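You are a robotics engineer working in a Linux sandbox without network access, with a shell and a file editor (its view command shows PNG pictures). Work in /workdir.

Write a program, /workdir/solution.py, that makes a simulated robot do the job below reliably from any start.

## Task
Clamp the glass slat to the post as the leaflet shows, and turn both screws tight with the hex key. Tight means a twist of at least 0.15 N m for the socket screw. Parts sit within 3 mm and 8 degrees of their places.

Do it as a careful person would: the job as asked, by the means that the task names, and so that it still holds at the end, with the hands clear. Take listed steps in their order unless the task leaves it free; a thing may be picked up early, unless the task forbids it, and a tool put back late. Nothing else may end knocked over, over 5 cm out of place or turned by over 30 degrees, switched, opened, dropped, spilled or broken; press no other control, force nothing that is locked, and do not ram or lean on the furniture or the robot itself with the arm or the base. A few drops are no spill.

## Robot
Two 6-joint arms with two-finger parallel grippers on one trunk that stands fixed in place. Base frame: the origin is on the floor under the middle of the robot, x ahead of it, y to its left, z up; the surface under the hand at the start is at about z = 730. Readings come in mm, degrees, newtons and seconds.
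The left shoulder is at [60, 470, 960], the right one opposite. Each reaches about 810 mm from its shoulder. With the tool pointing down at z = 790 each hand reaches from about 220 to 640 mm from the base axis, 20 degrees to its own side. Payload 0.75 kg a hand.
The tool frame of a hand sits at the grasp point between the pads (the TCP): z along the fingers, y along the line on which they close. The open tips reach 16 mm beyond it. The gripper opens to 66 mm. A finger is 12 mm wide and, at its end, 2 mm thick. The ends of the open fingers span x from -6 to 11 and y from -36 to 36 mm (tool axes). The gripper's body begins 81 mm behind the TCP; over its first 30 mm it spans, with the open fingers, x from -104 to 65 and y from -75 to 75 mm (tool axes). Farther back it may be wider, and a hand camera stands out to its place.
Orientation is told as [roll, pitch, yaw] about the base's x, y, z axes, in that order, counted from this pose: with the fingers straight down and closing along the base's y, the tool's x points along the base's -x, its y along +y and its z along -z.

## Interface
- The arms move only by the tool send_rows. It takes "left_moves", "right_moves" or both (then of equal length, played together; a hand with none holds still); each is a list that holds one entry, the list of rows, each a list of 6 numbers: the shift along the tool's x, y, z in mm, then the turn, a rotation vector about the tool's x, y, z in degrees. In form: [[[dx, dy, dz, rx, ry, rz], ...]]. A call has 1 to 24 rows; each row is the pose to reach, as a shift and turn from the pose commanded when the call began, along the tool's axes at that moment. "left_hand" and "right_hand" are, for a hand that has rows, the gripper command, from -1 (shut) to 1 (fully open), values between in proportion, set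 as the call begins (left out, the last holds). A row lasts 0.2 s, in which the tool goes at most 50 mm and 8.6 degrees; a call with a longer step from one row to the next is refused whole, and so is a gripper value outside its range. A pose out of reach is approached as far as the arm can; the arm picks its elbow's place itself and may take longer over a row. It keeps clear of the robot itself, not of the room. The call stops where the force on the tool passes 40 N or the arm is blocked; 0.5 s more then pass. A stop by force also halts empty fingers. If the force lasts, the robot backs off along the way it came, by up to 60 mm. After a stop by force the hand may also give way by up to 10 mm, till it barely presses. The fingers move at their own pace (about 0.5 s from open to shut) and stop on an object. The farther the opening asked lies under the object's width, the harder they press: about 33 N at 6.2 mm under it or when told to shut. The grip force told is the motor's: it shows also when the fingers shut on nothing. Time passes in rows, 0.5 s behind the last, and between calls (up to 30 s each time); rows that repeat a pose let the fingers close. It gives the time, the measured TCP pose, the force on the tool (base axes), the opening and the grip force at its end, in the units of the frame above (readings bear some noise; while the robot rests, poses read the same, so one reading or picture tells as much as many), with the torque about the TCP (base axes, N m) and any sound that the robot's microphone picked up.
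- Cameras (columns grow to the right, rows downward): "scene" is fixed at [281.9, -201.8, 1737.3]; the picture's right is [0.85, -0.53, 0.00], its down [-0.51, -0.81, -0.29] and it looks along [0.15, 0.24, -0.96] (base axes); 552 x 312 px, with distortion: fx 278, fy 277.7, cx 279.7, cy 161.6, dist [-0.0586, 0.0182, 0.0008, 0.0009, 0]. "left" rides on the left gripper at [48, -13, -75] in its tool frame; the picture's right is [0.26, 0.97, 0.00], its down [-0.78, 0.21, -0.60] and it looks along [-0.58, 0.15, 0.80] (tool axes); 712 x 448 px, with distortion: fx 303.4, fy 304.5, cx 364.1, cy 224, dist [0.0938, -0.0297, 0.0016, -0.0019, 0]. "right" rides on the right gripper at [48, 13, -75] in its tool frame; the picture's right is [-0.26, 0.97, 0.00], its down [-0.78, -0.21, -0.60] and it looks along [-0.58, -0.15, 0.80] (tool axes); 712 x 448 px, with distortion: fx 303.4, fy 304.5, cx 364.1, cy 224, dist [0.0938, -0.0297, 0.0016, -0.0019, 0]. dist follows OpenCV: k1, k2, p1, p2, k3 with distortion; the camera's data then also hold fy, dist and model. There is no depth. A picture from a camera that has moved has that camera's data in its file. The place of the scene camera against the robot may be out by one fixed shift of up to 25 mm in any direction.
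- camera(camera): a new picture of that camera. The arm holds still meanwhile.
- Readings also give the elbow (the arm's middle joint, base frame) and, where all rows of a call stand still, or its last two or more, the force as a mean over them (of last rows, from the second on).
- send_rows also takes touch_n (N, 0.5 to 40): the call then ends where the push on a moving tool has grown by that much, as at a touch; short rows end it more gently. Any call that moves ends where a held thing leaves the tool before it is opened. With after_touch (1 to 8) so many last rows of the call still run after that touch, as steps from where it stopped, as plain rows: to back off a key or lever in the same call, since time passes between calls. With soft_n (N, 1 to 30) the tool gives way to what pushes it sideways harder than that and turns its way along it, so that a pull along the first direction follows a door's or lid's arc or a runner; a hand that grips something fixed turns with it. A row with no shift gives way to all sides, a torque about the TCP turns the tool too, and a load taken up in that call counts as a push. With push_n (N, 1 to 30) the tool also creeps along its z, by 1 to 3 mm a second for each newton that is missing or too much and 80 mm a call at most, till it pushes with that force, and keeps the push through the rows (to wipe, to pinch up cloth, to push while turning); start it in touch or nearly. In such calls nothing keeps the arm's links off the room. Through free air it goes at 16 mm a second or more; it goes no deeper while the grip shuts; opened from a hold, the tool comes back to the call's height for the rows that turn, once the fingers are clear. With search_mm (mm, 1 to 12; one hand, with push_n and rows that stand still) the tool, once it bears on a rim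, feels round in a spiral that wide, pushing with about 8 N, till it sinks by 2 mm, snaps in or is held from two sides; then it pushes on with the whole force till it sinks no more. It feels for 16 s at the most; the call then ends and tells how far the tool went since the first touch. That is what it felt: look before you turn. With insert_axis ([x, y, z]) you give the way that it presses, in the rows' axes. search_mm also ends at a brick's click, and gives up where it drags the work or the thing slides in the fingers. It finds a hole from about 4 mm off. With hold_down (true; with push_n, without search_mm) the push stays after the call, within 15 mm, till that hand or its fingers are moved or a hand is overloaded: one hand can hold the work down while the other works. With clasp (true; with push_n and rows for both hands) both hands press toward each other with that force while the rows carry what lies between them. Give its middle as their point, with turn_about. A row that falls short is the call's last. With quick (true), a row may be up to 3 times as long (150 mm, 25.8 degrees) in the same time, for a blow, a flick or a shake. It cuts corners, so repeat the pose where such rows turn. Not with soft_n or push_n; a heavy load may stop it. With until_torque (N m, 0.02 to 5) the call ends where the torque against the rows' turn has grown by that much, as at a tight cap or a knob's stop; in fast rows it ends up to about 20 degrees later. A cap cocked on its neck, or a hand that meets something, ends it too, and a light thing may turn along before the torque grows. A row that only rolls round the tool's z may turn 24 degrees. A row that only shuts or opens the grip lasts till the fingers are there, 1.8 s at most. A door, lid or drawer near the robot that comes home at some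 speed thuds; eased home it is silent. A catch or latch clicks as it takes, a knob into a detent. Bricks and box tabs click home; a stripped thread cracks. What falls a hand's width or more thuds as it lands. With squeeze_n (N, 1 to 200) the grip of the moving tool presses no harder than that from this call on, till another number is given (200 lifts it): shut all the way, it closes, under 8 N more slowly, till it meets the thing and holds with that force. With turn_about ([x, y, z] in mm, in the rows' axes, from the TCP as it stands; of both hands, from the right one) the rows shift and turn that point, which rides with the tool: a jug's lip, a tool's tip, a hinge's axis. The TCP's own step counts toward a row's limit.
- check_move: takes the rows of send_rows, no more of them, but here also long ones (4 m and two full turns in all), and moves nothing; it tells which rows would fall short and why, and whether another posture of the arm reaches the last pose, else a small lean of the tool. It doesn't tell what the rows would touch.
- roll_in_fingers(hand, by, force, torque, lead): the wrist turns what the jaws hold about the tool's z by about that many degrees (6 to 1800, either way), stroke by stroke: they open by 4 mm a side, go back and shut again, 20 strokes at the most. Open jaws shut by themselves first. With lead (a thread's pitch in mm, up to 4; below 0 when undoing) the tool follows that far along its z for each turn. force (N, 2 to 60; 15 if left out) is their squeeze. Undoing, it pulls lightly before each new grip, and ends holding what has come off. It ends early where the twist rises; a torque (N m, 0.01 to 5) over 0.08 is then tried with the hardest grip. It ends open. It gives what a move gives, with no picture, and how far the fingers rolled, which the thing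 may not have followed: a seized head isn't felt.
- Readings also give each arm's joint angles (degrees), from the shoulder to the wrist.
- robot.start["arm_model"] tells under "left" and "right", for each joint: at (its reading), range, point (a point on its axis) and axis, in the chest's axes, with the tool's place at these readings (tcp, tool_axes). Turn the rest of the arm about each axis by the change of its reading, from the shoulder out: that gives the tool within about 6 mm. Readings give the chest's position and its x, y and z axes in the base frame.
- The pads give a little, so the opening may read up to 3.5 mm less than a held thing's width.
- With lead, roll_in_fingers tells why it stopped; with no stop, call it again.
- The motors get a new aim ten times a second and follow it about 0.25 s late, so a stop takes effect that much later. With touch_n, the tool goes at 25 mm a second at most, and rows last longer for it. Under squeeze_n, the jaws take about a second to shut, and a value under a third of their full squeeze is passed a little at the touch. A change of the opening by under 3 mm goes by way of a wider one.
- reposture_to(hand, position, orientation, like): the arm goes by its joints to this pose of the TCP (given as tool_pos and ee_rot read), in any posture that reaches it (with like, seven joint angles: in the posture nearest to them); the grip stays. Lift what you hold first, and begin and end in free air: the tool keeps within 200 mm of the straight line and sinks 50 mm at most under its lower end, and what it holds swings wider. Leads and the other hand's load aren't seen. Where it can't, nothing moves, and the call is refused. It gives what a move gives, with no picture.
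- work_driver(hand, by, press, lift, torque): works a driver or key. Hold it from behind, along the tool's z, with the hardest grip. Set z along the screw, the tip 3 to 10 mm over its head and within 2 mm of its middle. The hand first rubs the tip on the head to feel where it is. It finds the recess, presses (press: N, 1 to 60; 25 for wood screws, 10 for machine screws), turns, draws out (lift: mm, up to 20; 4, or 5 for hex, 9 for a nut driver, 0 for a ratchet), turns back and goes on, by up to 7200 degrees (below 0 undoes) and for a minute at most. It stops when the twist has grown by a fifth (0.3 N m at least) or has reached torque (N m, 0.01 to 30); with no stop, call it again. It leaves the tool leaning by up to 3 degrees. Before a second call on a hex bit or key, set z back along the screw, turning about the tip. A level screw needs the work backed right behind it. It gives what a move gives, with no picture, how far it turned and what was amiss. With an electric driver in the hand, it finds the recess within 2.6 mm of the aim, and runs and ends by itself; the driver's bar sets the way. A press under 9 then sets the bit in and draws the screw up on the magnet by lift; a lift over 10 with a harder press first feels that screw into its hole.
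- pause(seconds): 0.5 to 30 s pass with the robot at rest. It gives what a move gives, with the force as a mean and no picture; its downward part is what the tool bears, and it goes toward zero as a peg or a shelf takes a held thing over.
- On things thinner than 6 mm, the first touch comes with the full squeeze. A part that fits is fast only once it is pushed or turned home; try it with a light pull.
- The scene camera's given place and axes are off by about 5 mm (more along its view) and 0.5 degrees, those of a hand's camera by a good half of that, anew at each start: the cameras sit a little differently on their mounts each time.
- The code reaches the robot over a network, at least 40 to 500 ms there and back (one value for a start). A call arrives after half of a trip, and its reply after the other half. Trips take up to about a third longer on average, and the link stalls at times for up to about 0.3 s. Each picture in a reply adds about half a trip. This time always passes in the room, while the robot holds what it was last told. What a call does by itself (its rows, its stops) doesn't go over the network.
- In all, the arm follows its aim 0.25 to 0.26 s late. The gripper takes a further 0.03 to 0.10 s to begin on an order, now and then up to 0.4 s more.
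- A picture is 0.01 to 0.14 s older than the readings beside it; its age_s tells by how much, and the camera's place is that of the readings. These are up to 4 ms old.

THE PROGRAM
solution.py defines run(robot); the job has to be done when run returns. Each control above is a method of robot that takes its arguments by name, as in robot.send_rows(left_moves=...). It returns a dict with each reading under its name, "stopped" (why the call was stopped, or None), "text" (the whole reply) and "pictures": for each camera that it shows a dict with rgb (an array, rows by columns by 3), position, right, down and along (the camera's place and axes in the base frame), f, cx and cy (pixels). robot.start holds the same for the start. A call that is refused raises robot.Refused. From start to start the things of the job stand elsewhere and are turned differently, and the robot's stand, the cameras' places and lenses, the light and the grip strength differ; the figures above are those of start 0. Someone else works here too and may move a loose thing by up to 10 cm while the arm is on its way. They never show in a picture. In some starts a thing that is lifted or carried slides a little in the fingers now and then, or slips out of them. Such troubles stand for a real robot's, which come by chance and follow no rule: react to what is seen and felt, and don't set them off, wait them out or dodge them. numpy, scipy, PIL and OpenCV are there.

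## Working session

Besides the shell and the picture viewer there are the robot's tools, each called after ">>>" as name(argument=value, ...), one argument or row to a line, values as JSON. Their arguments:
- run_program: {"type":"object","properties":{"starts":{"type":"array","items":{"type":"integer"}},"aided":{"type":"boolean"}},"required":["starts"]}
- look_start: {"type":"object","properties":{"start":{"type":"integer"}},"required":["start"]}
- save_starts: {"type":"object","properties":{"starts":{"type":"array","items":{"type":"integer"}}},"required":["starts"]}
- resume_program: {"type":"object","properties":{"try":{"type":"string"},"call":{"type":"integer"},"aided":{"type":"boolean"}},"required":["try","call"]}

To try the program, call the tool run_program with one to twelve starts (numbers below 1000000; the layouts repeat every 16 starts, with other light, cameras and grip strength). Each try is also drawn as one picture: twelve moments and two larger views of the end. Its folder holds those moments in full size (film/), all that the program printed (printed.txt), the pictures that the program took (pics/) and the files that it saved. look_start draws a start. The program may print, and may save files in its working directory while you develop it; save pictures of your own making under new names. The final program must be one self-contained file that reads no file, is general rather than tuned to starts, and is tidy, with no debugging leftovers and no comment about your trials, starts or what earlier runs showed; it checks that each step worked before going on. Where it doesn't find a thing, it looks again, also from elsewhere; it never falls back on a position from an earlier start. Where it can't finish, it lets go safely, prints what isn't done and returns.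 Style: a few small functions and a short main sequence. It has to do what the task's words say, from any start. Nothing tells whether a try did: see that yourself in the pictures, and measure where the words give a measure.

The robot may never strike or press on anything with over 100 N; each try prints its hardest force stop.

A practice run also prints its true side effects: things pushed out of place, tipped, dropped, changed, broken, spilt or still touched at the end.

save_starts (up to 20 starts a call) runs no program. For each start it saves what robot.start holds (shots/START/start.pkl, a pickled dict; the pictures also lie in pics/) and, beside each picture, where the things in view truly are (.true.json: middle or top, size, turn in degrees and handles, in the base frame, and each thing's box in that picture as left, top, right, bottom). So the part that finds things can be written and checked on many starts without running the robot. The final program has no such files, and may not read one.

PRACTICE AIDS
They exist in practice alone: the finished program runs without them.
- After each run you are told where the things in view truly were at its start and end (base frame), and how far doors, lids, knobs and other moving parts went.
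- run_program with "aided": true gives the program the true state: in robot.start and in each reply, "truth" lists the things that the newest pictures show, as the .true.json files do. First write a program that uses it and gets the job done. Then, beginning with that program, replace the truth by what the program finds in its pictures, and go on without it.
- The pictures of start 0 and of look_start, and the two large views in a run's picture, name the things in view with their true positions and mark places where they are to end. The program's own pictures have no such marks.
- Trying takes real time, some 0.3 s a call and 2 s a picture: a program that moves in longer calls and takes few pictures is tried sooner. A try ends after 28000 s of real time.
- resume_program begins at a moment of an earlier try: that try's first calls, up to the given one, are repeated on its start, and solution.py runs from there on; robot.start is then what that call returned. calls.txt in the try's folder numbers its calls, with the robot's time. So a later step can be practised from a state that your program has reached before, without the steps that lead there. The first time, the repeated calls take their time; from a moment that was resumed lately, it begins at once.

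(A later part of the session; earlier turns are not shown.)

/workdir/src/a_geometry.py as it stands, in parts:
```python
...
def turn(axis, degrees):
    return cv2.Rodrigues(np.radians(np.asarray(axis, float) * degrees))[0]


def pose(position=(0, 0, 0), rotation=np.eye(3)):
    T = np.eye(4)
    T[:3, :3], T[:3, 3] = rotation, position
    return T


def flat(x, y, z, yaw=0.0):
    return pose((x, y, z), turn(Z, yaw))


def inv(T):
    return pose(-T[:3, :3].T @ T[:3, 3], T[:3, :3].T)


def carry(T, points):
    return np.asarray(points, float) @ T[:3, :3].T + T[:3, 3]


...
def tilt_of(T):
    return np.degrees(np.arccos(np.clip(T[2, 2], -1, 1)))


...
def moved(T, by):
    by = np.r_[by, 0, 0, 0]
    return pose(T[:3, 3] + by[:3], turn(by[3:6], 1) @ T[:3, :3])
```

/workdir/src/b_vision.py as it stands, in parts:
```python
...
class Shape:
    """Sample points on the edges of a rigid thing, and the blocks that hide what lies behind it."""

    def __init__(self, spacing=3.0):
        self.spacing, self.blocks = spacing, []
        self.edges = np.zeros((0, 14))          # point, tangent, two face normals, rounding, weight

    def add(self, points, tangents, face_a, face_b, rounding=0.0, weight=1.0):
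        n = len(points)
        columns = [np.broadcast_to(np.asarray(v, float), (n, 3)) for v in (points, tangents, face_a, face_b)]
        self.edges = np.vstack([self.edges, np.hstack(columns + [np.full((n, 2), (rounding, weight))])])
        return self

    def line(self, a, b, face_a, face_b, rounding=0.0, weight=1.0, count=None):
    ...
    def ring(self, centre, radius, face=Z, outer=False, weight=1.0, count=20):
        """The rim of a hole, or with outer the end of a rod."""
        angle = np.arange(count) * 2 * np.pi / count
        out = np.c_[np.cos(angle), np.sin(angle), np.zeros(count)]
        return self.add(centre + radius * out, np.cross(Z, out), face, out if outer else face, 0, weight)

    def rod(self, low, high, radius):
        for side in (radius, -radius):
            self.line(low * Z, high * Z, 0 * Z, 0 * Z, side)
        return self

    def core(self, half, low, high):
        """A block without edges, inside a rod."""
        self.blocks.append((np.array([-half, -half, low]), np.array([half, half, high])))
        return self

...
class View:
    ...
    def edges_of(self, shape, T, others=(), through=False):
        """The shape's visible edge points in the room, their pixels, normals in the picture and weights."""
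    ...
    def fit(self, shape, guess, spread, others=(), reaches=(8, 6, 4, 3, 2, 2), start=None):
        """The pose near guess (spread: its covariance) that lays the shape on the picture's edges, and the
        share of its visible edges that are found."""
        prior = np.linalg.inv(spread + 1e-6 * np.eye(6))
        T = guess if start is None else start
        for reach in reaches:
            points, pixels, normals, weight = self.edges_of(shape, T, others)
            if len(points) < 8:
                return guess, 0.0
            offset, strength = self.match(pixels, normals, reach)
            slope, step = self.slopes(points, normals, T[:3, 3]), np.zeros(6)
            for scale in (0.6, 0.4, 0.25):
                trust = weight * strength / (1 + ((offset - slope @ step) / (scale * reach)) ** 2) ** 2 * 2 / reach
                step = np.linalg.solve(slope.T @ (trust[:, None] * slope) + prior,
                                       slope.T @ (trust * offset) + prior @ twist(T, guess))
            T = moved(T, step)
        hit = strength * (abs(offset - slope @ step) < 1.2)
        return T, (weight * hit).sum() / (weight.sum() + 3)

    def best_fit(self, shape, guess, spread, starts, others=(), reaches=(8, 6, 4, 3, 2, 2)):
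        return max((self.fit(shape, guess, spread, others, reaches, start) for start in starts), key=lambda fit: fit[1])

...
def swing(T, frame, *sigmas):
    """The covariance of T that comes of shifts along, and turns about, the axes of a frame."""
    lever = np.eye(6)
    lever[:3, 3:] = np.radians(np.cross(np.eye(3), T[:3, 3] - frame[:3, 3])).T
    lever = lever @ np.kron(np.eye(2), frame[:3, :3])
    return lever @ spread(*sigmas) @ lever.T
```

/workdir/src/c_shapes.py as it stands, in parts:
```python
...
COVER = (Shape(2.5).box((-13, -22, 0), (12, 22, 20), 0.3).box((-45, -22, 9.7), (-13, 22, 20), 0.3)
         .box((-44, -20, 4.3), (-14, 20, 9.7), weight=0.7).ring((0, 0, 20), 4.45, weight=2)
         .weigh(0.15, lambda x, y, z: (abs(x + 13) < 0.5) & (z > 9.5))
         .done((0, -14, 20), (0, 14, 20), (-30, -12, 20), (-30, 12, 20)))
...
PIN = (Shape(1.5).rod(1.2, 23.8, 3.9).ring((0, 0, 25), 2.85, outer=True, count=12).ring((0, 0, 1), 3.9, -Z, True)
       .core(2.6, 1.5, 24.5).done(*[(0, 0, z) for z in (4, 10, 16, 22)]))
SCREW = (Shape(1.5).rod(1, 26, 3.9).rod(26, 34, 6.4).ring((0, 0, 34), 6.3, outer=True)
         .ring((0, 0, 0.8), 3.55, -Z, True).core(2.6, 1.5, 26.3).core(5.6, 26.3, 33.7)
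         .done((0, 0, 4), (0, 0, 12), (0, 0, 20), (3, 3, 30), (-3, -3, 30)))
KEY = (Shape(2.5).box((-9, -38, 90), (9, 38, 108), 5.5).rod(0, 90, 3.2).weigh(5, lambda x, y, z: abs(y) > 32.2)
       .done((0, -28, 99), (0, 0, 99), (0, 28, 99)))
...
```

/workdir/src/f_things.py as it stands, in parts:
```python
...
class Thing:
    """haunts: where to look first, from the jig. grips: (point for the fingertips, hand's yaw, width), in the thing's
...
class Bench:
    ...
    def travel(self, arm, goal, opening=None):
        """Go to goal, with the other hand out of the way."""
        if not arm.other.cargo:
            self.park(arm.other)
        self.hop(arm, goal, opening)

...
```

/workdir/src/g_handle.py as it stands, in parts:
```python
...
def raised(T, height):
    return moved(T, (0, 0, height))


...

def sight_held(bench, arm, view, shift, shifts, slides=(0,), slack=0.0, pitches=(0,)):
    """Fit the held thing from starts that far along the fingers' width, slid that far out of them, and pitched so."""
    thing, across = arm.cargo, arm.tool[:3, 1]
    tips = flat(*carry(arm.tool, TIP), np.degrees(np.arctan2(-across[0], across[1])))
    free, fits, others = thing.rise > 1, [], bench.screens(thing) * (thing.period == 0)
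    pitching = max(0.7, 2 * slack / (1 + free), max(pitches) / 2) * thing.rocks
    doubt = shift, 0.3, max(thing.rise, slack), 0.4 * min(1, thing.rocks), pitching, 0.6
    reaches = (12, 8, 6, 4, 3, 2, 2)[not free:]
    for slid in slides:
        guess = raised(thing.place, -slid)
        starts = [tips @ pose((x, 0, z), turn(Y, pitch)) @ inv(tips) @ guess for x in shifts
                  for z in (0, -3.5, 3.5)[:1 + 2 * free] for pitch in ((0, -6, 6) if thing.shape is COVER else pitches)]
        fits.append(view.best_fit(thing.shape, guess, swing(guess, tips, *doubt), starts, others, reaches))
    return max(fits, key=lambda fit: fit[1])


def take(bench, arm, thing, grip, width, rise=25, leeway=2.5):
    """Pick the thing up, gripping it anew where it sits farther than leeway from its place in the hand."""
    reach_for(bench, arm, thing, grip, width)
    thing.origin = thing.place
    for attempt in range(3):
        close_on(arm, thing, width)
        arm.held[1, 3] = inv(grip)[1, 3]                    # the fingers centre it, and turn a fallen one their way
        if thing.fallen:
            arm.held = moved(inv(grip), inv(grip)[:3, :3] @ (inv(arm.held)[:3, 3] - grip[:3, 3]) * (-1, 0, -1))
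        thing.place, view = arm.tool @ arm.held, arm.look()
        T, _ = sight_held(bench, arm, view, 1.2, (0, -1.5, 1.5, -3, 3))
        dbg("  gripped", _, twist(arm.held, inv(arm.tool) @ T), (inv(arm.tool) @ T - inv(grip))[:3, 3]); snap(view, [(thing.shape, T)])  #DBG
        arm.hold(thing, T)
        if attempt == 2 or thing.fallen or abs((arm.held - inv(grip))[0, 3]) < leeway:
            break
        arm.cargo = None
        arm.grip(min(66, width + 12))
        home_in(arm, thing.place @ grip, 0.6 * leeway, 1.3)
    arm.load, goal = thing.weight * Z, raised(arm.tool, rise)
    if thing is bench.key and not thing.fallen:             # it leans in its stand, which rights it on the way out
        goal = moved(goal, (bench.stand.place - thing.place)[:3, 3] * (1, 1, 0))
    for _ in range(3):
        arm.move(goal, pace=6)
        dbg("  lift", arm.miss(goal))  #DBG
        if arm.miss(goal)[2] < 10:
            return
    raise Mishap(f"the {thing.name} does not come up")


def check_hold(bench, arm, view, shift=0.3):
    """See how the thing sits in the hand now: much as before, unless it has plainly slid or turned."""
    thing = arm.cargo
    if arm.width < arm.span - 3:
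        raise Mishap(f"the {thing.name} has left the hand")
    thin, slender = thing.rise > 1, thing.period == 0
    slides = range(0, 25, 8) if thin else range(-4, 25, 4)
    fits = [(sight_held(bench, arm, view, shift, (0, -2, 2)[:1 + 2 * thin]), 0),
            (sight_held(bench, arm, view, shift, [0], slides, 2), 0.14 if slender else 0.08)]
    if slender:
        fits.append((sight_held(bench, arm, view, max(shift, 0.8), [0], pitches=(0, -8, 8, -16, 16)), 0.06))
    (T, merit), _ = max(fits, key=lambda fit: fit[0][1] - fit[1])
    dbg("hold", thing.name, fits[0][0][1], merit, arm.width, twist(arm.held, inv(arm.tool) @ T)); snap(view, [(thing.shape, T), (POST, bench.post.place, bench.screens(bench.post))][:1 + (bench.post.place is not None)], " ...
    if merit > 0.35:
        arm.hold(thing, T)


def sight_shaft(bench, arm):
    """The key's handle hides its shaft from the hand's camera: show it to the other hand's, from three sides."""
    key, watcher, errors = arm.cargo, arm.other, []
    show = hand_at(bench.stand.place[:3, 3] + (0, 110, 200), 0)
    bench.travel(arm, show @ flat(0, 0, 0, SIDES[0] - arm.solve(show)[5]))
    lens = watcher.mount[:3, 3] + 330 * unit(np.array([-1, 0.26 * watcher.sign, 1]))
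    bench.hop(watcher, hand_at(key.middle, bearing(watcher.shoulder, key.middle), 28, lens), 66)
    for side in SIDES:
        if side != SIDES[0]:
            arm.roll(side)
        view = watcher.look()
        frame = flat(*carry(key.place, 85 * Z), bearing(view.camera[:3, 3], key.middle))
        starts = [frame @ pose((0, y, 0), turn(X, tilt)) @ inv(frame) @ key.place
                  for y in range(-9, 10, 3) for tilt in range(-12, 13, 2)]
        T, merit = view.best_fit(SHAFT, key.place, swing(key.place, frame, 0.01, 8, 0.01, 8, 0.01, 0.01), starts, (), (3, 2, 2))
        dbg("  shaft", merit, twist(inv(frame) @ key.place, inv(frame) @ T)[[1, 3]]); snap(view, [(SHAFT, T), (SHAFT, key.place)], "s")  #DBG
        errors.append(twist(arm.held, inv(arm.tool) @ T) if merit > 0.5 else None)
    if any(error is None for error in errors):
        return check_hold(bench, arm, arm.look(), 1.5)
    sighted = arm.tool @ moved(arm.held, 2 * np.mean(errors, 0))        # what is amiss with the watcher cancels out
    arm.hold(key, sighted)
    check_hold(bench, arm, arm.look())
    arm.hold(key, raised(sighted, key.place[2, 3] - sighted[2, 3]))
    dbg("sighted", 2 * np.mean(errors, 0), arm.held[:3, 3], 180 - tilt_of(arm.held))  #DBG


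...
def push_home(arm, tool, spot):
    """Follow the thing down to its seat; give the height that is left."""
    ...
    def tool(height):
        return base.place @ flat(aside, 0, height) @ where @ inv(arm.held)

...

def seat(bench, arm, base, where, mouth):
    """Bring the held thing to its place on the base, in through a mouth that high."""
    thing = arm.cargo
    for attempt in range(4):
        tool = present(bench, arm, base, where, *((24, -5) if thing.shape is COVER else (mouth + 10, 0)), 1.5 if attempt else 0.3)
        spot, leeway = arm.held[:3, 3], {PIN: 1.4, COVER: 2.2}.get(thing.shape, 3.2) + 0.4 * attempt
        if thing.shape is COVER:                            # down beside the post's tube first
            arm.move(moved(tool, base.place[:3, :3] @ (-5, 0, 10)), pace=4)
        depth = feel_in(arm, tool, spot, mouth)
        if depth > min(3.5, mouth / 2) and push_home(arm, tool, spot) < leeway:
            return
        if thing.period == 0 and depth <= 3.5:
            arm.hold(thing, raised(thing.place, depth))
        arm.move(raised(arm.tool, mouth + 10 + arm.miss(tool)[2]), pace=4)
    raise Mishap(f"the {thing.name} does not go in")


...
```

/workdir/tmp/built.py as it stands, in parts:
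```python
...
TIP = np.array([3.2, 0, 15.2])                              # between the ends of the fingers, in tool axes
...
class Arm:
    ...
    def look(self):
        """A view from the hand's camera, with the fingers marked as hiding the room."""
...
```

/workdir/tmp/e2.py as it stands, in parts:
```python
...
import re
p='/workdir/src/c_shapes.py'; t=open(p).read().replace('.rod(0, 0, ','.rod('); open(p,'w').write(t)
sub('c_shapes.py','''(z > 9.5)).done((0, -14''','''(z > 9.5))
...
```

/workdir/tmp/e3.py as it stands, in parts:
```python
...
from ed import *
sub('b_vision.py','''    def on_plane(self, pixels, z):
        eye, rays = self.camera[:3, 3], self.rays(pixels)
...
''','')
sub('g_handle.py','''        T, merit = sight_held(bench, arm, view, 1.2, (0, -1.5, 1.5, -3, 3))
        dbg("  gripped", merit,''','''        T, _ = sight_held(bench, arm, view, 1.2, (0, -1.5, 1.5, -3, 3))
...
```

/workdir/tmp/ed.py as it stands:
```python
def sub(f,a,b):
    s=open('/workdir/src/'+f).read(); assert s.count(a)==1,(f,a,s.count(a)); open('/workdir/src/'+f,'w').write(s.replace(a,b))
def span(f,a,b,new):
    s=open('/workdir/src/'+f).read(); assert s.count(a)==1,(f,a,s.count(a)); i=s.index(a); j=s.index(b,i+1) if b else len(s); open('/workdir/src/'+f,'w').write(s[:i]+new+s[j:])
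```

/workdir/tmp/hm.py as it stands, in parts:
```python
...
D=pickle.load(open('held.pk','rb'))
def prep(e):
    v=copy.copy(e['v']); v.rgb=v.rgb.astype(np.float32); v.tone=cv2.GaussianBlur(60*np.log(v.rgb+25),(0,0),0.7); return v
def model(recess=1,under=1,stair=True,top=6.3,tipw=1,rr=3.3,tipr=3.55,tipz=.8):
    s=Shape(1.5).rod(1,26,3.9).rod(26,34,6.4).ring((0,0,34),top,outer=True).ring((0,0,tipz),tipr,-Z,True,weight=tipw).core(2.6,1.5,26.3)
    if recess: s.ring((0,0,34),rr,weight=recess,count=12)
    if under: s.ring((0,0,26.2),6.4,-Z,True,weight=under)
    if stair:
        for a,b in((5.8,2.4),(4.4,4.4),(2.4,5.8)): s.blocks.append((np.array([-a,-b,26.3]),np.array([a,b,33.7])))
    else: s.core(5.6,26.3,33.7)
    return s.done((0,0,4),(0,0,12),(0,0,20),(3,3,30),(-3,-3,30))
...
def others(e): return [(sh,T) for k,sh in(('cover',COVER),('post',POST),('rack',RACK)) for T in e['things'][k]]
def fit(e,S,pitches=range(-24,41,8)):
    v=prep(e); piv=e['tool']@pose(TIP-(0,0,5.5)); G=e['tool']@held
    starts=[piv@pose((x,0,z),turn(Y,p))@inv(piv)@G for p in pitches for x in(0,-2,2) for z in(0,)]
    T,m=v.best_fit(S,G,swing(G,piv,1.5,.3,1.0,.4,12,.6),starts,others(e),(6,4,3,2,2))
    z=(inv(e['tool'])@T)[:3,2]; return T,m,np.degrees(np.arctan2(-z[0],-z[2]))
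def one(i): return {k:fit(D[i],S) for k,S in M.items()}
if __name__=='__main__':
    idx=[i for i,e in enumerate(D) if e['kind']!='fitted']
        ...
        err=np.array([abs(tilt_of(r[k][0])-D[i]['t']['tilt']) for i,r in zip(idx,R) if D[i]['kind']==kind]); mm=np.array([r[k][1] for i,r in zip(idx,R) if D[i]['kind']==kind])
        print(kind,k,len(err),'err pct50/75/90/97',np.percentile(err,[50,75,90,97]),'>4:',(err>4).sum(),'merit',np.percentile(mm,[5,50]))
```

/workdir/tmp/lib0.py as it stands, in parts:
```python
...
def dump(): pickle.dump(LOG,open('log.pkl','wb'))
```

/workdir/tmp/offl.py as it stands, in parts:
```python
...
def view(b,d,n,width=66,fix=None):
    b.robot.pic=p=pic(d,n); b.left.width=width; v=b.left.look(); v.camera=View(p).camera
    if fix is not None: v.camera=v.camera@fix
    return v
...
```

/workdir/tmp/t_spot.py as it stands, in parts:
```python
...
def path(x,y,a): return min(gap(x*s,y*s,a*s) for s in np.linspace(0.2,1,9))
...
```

View /workdir/tmp/a.png

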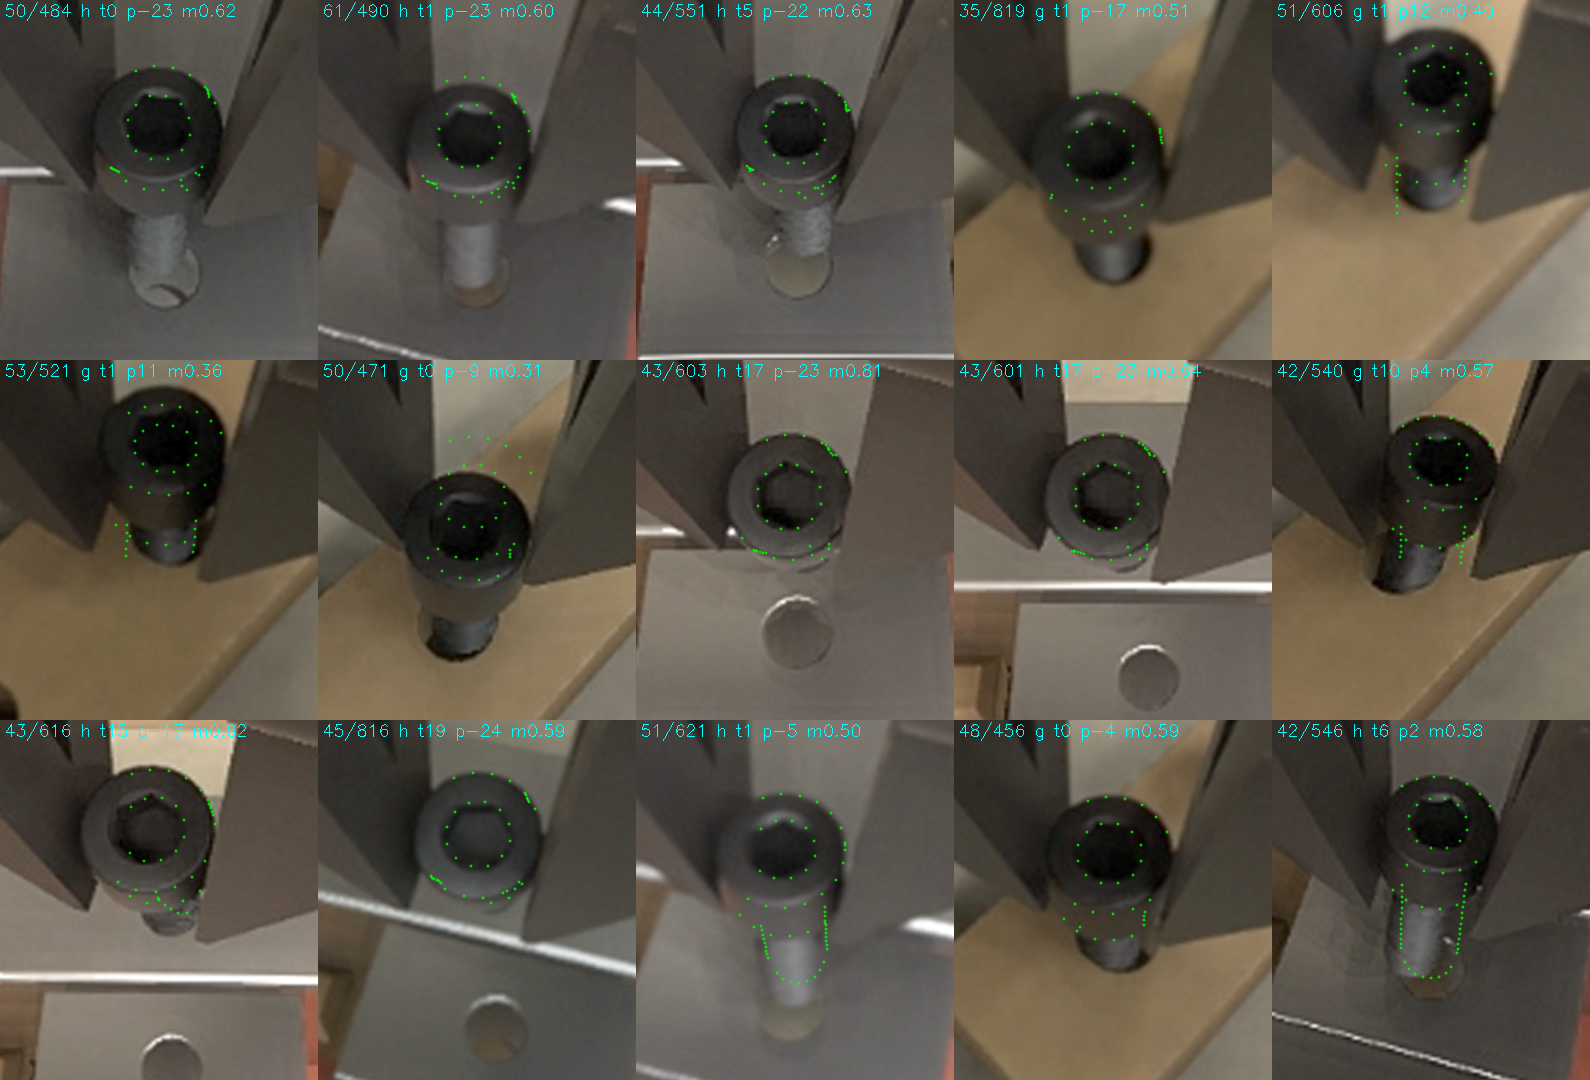

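```bash
cd /workdir/tmp; cat > hm3.py <<'E'
from hm import *
M={'new':model(),'r2':model(recess=2),'tip':model(tipr=3.3,tipz=.6),'top':model(top=6.45)}
def cands(e,S):
    v=prep(e); piv=e['tool']@pose(TIP-(0,0,5.5)); G=e['tool']@held; out=[]; oth=others(e)
    for p in range(-24,41,8):
      for x in(0,-2,2):
        T,m=v.fit(S,G,swing(G,piv,1.5,.3,1.0,.4,12,.6),oth,(6,4,3,2,2),piv@pose((x,0,0),turn(Y,p))@inv(piv)@G)
        out.append((T,m,v.edges_of(S,T,oth)[3].sum()))
    return out
def one(i): return {k:cands(D[i],S) for k,S in M.items()}
if __name__=='__main__':
    idx=[i for i,e in enumerate(D) if e['kind']=='hold']
    with Pool(2) as p: R=p.map(one,idx)
    pickle.dump((idx,R),open('hm3.pk','wb'))
    for k in M:
      for K in (3,15,30,60,1000):
        err=np.array([abs(tilt_of(max(r[k],key=lambda c:c[1]*(c[2]+3)/(c[2]+K))[0])-D[i]['t']['tilt']) for i,r in zip(idx,R)])
        print(k,K,'err pct50/75/90/97',np.percentile(err,[50,75,90,97]),'>4:',(err>4).sum(),'max',err.max().round(1))
E
time python3 hm3.py
```

```text
new 3 err pct50/75/90/97 [0.53 2.01 3.32 7.96] >4: 9 max 22.6
new 15 err pct50/75/90/97 [0.52 1.78 3.23 7.96] >4: 8 max 22.6
new 30 err pct50/75/90/97 [0.51 1.63 3.23 6.15] >4: 7 max 21.3
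new 60 err pct50/75/90/97 [0.5  1.59 3.14 5.2 ] >4: 6 max 16.9
new 1000 err pct50/75/90/97 [0.49 1.11 2.54 4.45] >4: 4 max 16.8
r2 3 err pct50/75/90/97 [0.5  1.62 3.4  8.12] >4: 7 max 22.5
r2 15 err pct50/75/90/97 [0.5  1.62 3.21 5.26] >4: 5 max 18.1
r2 30 err pct50/75/90/97 [0.5  1.52 3.14 5.26] >4: 5 max 18.1
r2 60 err pct50/75/90/97 [0.47 1.47 2.9  4.35] >4: 4 max 6.4
r2 1000 err pct50/75/90/97 [0.46 1.19 2.73 4.29] >4: 3 max 16.8
tip 3 err pct50/75/90/97 [ 0.6   1.77  3.78 18.5 ] >4: 8 max 22.2
tip 15 err pct50/75/90/97 [0.58 1.62 2.99 5.44] >4: 5 max 21.5
tip 30 err pct50/75/90/97 [0.58 1.62 2.99 5.35] >4: 5 max 18.0
tip 60 err pct50/75/90/97 [0.58 1.62 2.99 5.35] >4: 5 max 18.0
tip 1000 err pct50/75/90/97 [0.58 1.47 2.91 6.09] >4: 5 max 16.5
top 3 err pct50/75/90/97 [0.53 1.74 3.19 8.18] >4: 7 max 22.7
top 15 err pct50/75/90/97 [0.53 1.57 3.01 5.91] >4: 5 max 18.6
top 30 err pct50/75/90/97 [0.53 1.57 3.01 6.09] >4: 5 max 18.6
top 60 err pct50/75/90/97 [0.53 1.47 2.89 6.09] >4: 5 max 18.6
top 1000 err pct50/75/90/97 [0.53 1.43 2.76 6.09] >4: 5 max 7.4
real	1m5.523s
user	2m0.083s
sys	0m3.481s
```

```bash
cd /workdir; cat > tmp/e4.py <<'E'
import sys; sys.path.insert(0,'tmp')
from ed import *
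sub('b_vision.py','''    """Sample points on the edges of a rigid thing, and the blocks that hide what lies behind it."""

    def __init__(self, spacing=3.0):
        self.spacing, self.blocks = spacing, []''','''    """Sample points on the edges of a rigid thing, and the blocks that hide what lies behind it.
    due: so many points are expected to show, and a pose that hides them counts for less."""

    def __init__(self, spacing=3.0, due=0):
        self.spacing, self.due, self.blocks = spacing, due, []''')
sub('b_vision.py','''    def core(self, half, low, high):
        """A block without edges, inside a rod."""
        self.blocks.append((np.array([-half, -half, low]), np.array([half, half, high])))
        return self''','''    def core(self, low, high, *halves):
        """Blocks without edges, inside a rod."""
        self.blocks += [(np.array([-x, -y, low]), np.array([x, y, high])) for x, y in zip(halves, halves[::-1])]
        return self''')
sub('b_vision.py','''        return T, (weight * hit).sum() / (weight.sum() + 3)''','''        return T, (weight * hit).sum() / (weight.sum() + 3 + max(0, shape.due - weight.sum()) / 2)''')
sub('c_shapes.py','.core(2.6, 1.5, 24.5)','.core(1.5, 24.5, 2.6)')
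sub('c_shapes.py','.core(2.6, 1.5, 26.3).core(5.6, 26.3, 33.7)','.core(1.5, 26.3, 2.6).core(26.3, 33.7, 5.6)')
sub('c_shapes.py','''KEY = (Shape''','''HELD_SCREW = (Shape(1.5, 90).rod(1, 26, 3.9).rod(26, 34, 6.4).ring((0, 0, 34), 6.4, outer=True)     # with what shows from near by
              .ring((0, 0, 34), 3.3, weight=2, count=12).ring((0, 0, 26.2), 6.4, -Z, True).ring((0, 0, 0.8), 3.55, -Z, True)
              .core(1.5, 26.3, 2.6).core(26.3, 33.7, 5.8, 4.4, 2.4))
KEY = (Shape''')
span('g_handle.py','def sight_held','def take','''def sight_held(bench, arm, view, shift, shifts, slides=(0,), slack=0.0, pitches=(0,)):
    """Fit the held thing from starts that far along the fingers' width, slid that far out of them, and pitched so."""
    thing, across = arm.cargo, arm.tool[:3, 1]
    shape, slender = HELD_SCREW if thing.shape is SCREW else thing.shape, thing.period == 0
    pivot = flat(*carry(arm.tool, TIP - 5.5 * slender * Z), np.degrees(np.arctan2(-across[0], across[1])))
    free, fits, others = thing.rise > 1, [], bench.screens(thing) * slender
    pitching = max(0.7, 2 * slack / (1 + free), max(pitches) / 3) * thing.rocks
    doubt = shift, 0.3, max(thing.rise, slack), 0.4 * min(1, thing.rocks), pitching, 0.6
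    reaches = (12, 8, 6, 4, 3, 2, 2)[2 if slender else not free:]
    for slid in slides:
        guess = raised(thing.place, -slid)
        starts = [pivot @ pose((x, 0, z), turn(Y, pitch)) @ inv(pivot) @ guess for x in shifts
                  for z in (0, -3.5, 3.5)[:1 + 2 * free] for pitch in ((0, -6, 6) if thing.shape is COVER else pitches)]
        fits.append(view.best_fit(shape, guess, swing(guess, pivot, *doubt), starts, others, reaches))
    return max(fits, key=lambda fit: fit[1])


''')
sub('g_handle.py','''        fits.append((sight_held(bench, arm, view, max(shift, 0.8), [0], pitches=(0, -8, 8, -16, 16)), 0.06))''',
'''        pitched = sight_held(bench, arm, view, max(shift, 0.8), (0, -2, 2), slack=1, pitches=range(-32, 33, 8))
        fits.append((pitched, 0.04 if shift > 1 else 0.12))''')
sub('g_handle.py','''        sight_shaft(bench, arm)
    bench.travel(arm, tool(height + 22))''','''        sight_shaft(bench, arm)
    if base.shape is COVER:                                 # a screw's tilt in the fingers shows best before the bright jig
        bench.travel(arm, moved(tool(0), carry(bench.jig.place, (-55, 0, 100)) - carry(base.place @ where, 0 * Z)))
        check_hold(bench, arm, arm.look(), 1.5)
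        doubt = 0.3
    bench.travel(arm, tool(height + 22))''')
sub('g_handle.py','''        if depth > min(3.5, mouth / 2) and push_home(arm, tool, spot) < leeway:
            return
''','''        if depth > min(3.5, mouth / 2) and not buckled(bench, arm) and push_home(arm, tool, spot) < leeway:
            return
''')
sub('g_handle.py','''def seat(bench''','''def buckled(bench, arm):
    """Whether a screw that gives way under the hand has swung aside in the fingers, rather than gone in."""
    thing, before = arm.cargo, arm.held
    if thing.shape is not SCREW:
        return False
    check_hold(bench, arm, arm.look())
    if tilt_of(thing.place) < 14:
        arm.hold(thing, arm.tool @ before)
    return tilt_of(thing.place) >= 14


def seat(bench''')
E
python3 tmp/e4.py; cat > tmp/hm4.py <<'E'
from hm import *
import g_handle
class A: pass
class B:
    def screens(s,t): return s.o
def setup(e,T):
    a=A(); a.tool=e['tool']; a.width=a.span=12.8; th=Thing('screw',SCREW,is_dark,period=0); th.place=T; a.cargo=th; a.held=inv(a.tool)@T
    def hold(t,T): t.place=T; a.held=inv(a.tool)@T
    a.hold=hold; b=B(); b.o=others(e); b.post=th; return b,a,th
g_handle.snap=lambda *a:0
def one(i):
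    e=D[i]; v=prep(e); out=[]
    b,a,th=setup(e,e['tool']@held); check_hold(b,a,v,1.5); T1=th.place; out.append(tilt_of(T1))
    check_hold(b,a,v,.3); out.append(tilt_of(th.place))
    piv=e['tool']@pose(TIP-(0,0,5.5))
    for p in(-20,20):
        b,a,th=setup(e,piv@pose((0,0,0),turn(Y,p))@inv(piv)@T1); check_hold(b,a,v,1.5); out.append(tilt_of(th.place))
    b,a,th=setup(e,moved(T1,(.7,-.5,.5))); check_hold(b,a,v,.3); out.append(tilt_of(th.place))
    return out
if __name__=='__main__':
    idx=[i for i,e in enumerate(D) if e['kind']=='hold']
    with Pool(2) as p: R=np.array(p.map(one,idx))
    t=np.array([D[i]['t']['tilt'] for i in idx]); err=abs(R-t[:,None])
    for k in range(R.shape[1]): print(k,np.percentile(err[:,k],[50,75,90,97]),(err[:,k]>4).sum(),err[:,k].max())
    for i,r,tt in zip(idx,R,t):
        if abs(r-tt).max()>4: print(D[i]['s'],D[i]['n'],tt,r)
E
cd tmp; time python3 hm4.py
```

```text
0 [0.46 1.28 2.46 3.57] 2 18.832194122652396
1 [0.47 1.21 2.42 3.52] 3 18.84758646950882
2 [ 0.49  1.54  5.19 17.12] 13 20.5252925570939
3 [0.6  1.18 2.81 4.42] 4 18.624642223754854
4 [0.53 0.9  2.36 5.28] 4 15.647243748878687
35 831 0 [0.43 0.45 5.88 5.91 0.43]
43 534 14 [17.5  17.43 24.8  10.02 25.78]
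43 536 13 [19.27 19.27 31.81 12.4  27.66]
43 601 17 [19.39 19.43 30.34 17.41 19.39]
43 603 17 [20.98 21.02 30.58 18.39 21.13]
43 616 15 [13.62 13.4  32.07 11.63 13.57]
43 618 15 [12.52 12.52 32.43 12.15 12.45]
45 816 19 [ 0.17  0.15 34.68  0.38 15.04]
45 818 19 [19.87 19.93 35.81 24.61 34.65]
41 525 1 [ 1.59  1.61 21.53  1.22  1.53]
50 484 0 [0.33 0.46 3.93 4.21 0.45]
51 539 1 [0.2  0.19 5.32 0.72 0.25]
51 621 1 [0.16 0.06 5.42 4.15 0.11]
55 521 1 [3.08 3.1  5.5  2.61 3.08]
real	1m29.632s
user	2m45.916s
sys	0m2.853s
```

```bash
cd /workdir; ls; cmp solution.py bak/sol_045.py && echo same; wc -l src/*.py
```

```text
bak
pics
runs
shots
solution.py
src
start0
tmp
same
   72 src/a_geometry.py
  292 src/b_vision.py
  105 src/c_shapes.py
  212 src/d_arm.py
   15 src/devtools.py
  101 src/e_bench.py
  297 src/f_things.py
  366 src/g_handle.py
  133 src/h_board.py
  244 src/i_job.py
 1837 total
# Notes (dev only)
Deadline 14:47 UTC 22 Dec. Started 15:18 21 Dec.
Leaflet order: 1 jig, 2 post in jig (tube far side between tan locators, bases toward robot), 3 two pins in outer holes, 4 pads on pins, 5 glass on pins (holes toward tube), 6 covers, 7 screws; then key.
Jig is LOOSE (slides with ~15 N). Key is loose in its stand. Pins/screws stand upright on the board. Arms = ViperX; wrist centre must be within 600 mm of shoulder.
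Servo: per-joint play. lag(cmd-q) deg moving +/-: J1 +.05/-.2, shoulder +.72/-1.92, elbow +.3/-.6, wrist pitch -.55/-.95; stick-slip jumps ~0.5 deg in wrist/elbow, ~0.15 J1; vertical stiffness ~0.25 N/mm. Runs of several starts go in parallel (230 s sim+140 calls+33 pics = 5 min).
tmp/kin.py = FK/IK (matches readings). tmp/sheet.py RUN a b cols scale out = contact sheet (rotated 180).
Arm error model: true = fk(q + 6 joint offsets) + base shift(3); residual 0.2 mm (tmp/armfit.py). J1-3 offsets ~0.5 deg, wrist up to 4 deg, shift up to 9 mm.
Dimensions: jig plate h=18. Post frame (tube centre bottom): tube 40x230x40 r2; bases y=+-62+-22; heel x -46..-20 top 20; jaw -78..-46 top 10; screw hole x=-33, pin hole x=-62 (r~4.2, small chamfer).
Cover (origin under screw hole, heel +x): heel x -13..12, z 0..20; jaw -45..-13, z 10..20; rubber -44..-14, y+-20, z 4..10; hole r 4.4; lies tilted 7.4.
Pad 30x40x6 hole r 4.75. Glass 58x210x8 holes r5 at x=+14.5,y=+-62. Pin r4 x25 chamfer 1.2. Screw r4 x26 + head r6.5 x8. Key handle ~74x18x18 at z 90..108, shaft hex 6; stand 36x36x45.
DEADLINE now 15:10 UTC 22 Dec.
Lag model (deg): -a*lever/100 + (b + c*lever/100)*sign; a=[0,.3,.13,.68,.27,0] b=[.18,.11,.53,.16,.3,.24] c=[0,.22,0..]. Landing scatter 0.5 mm (vertical moves) to 1.3 mm. Force reading = contact + sign-of-motion friction (radial +-8 N), z is clean.
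```

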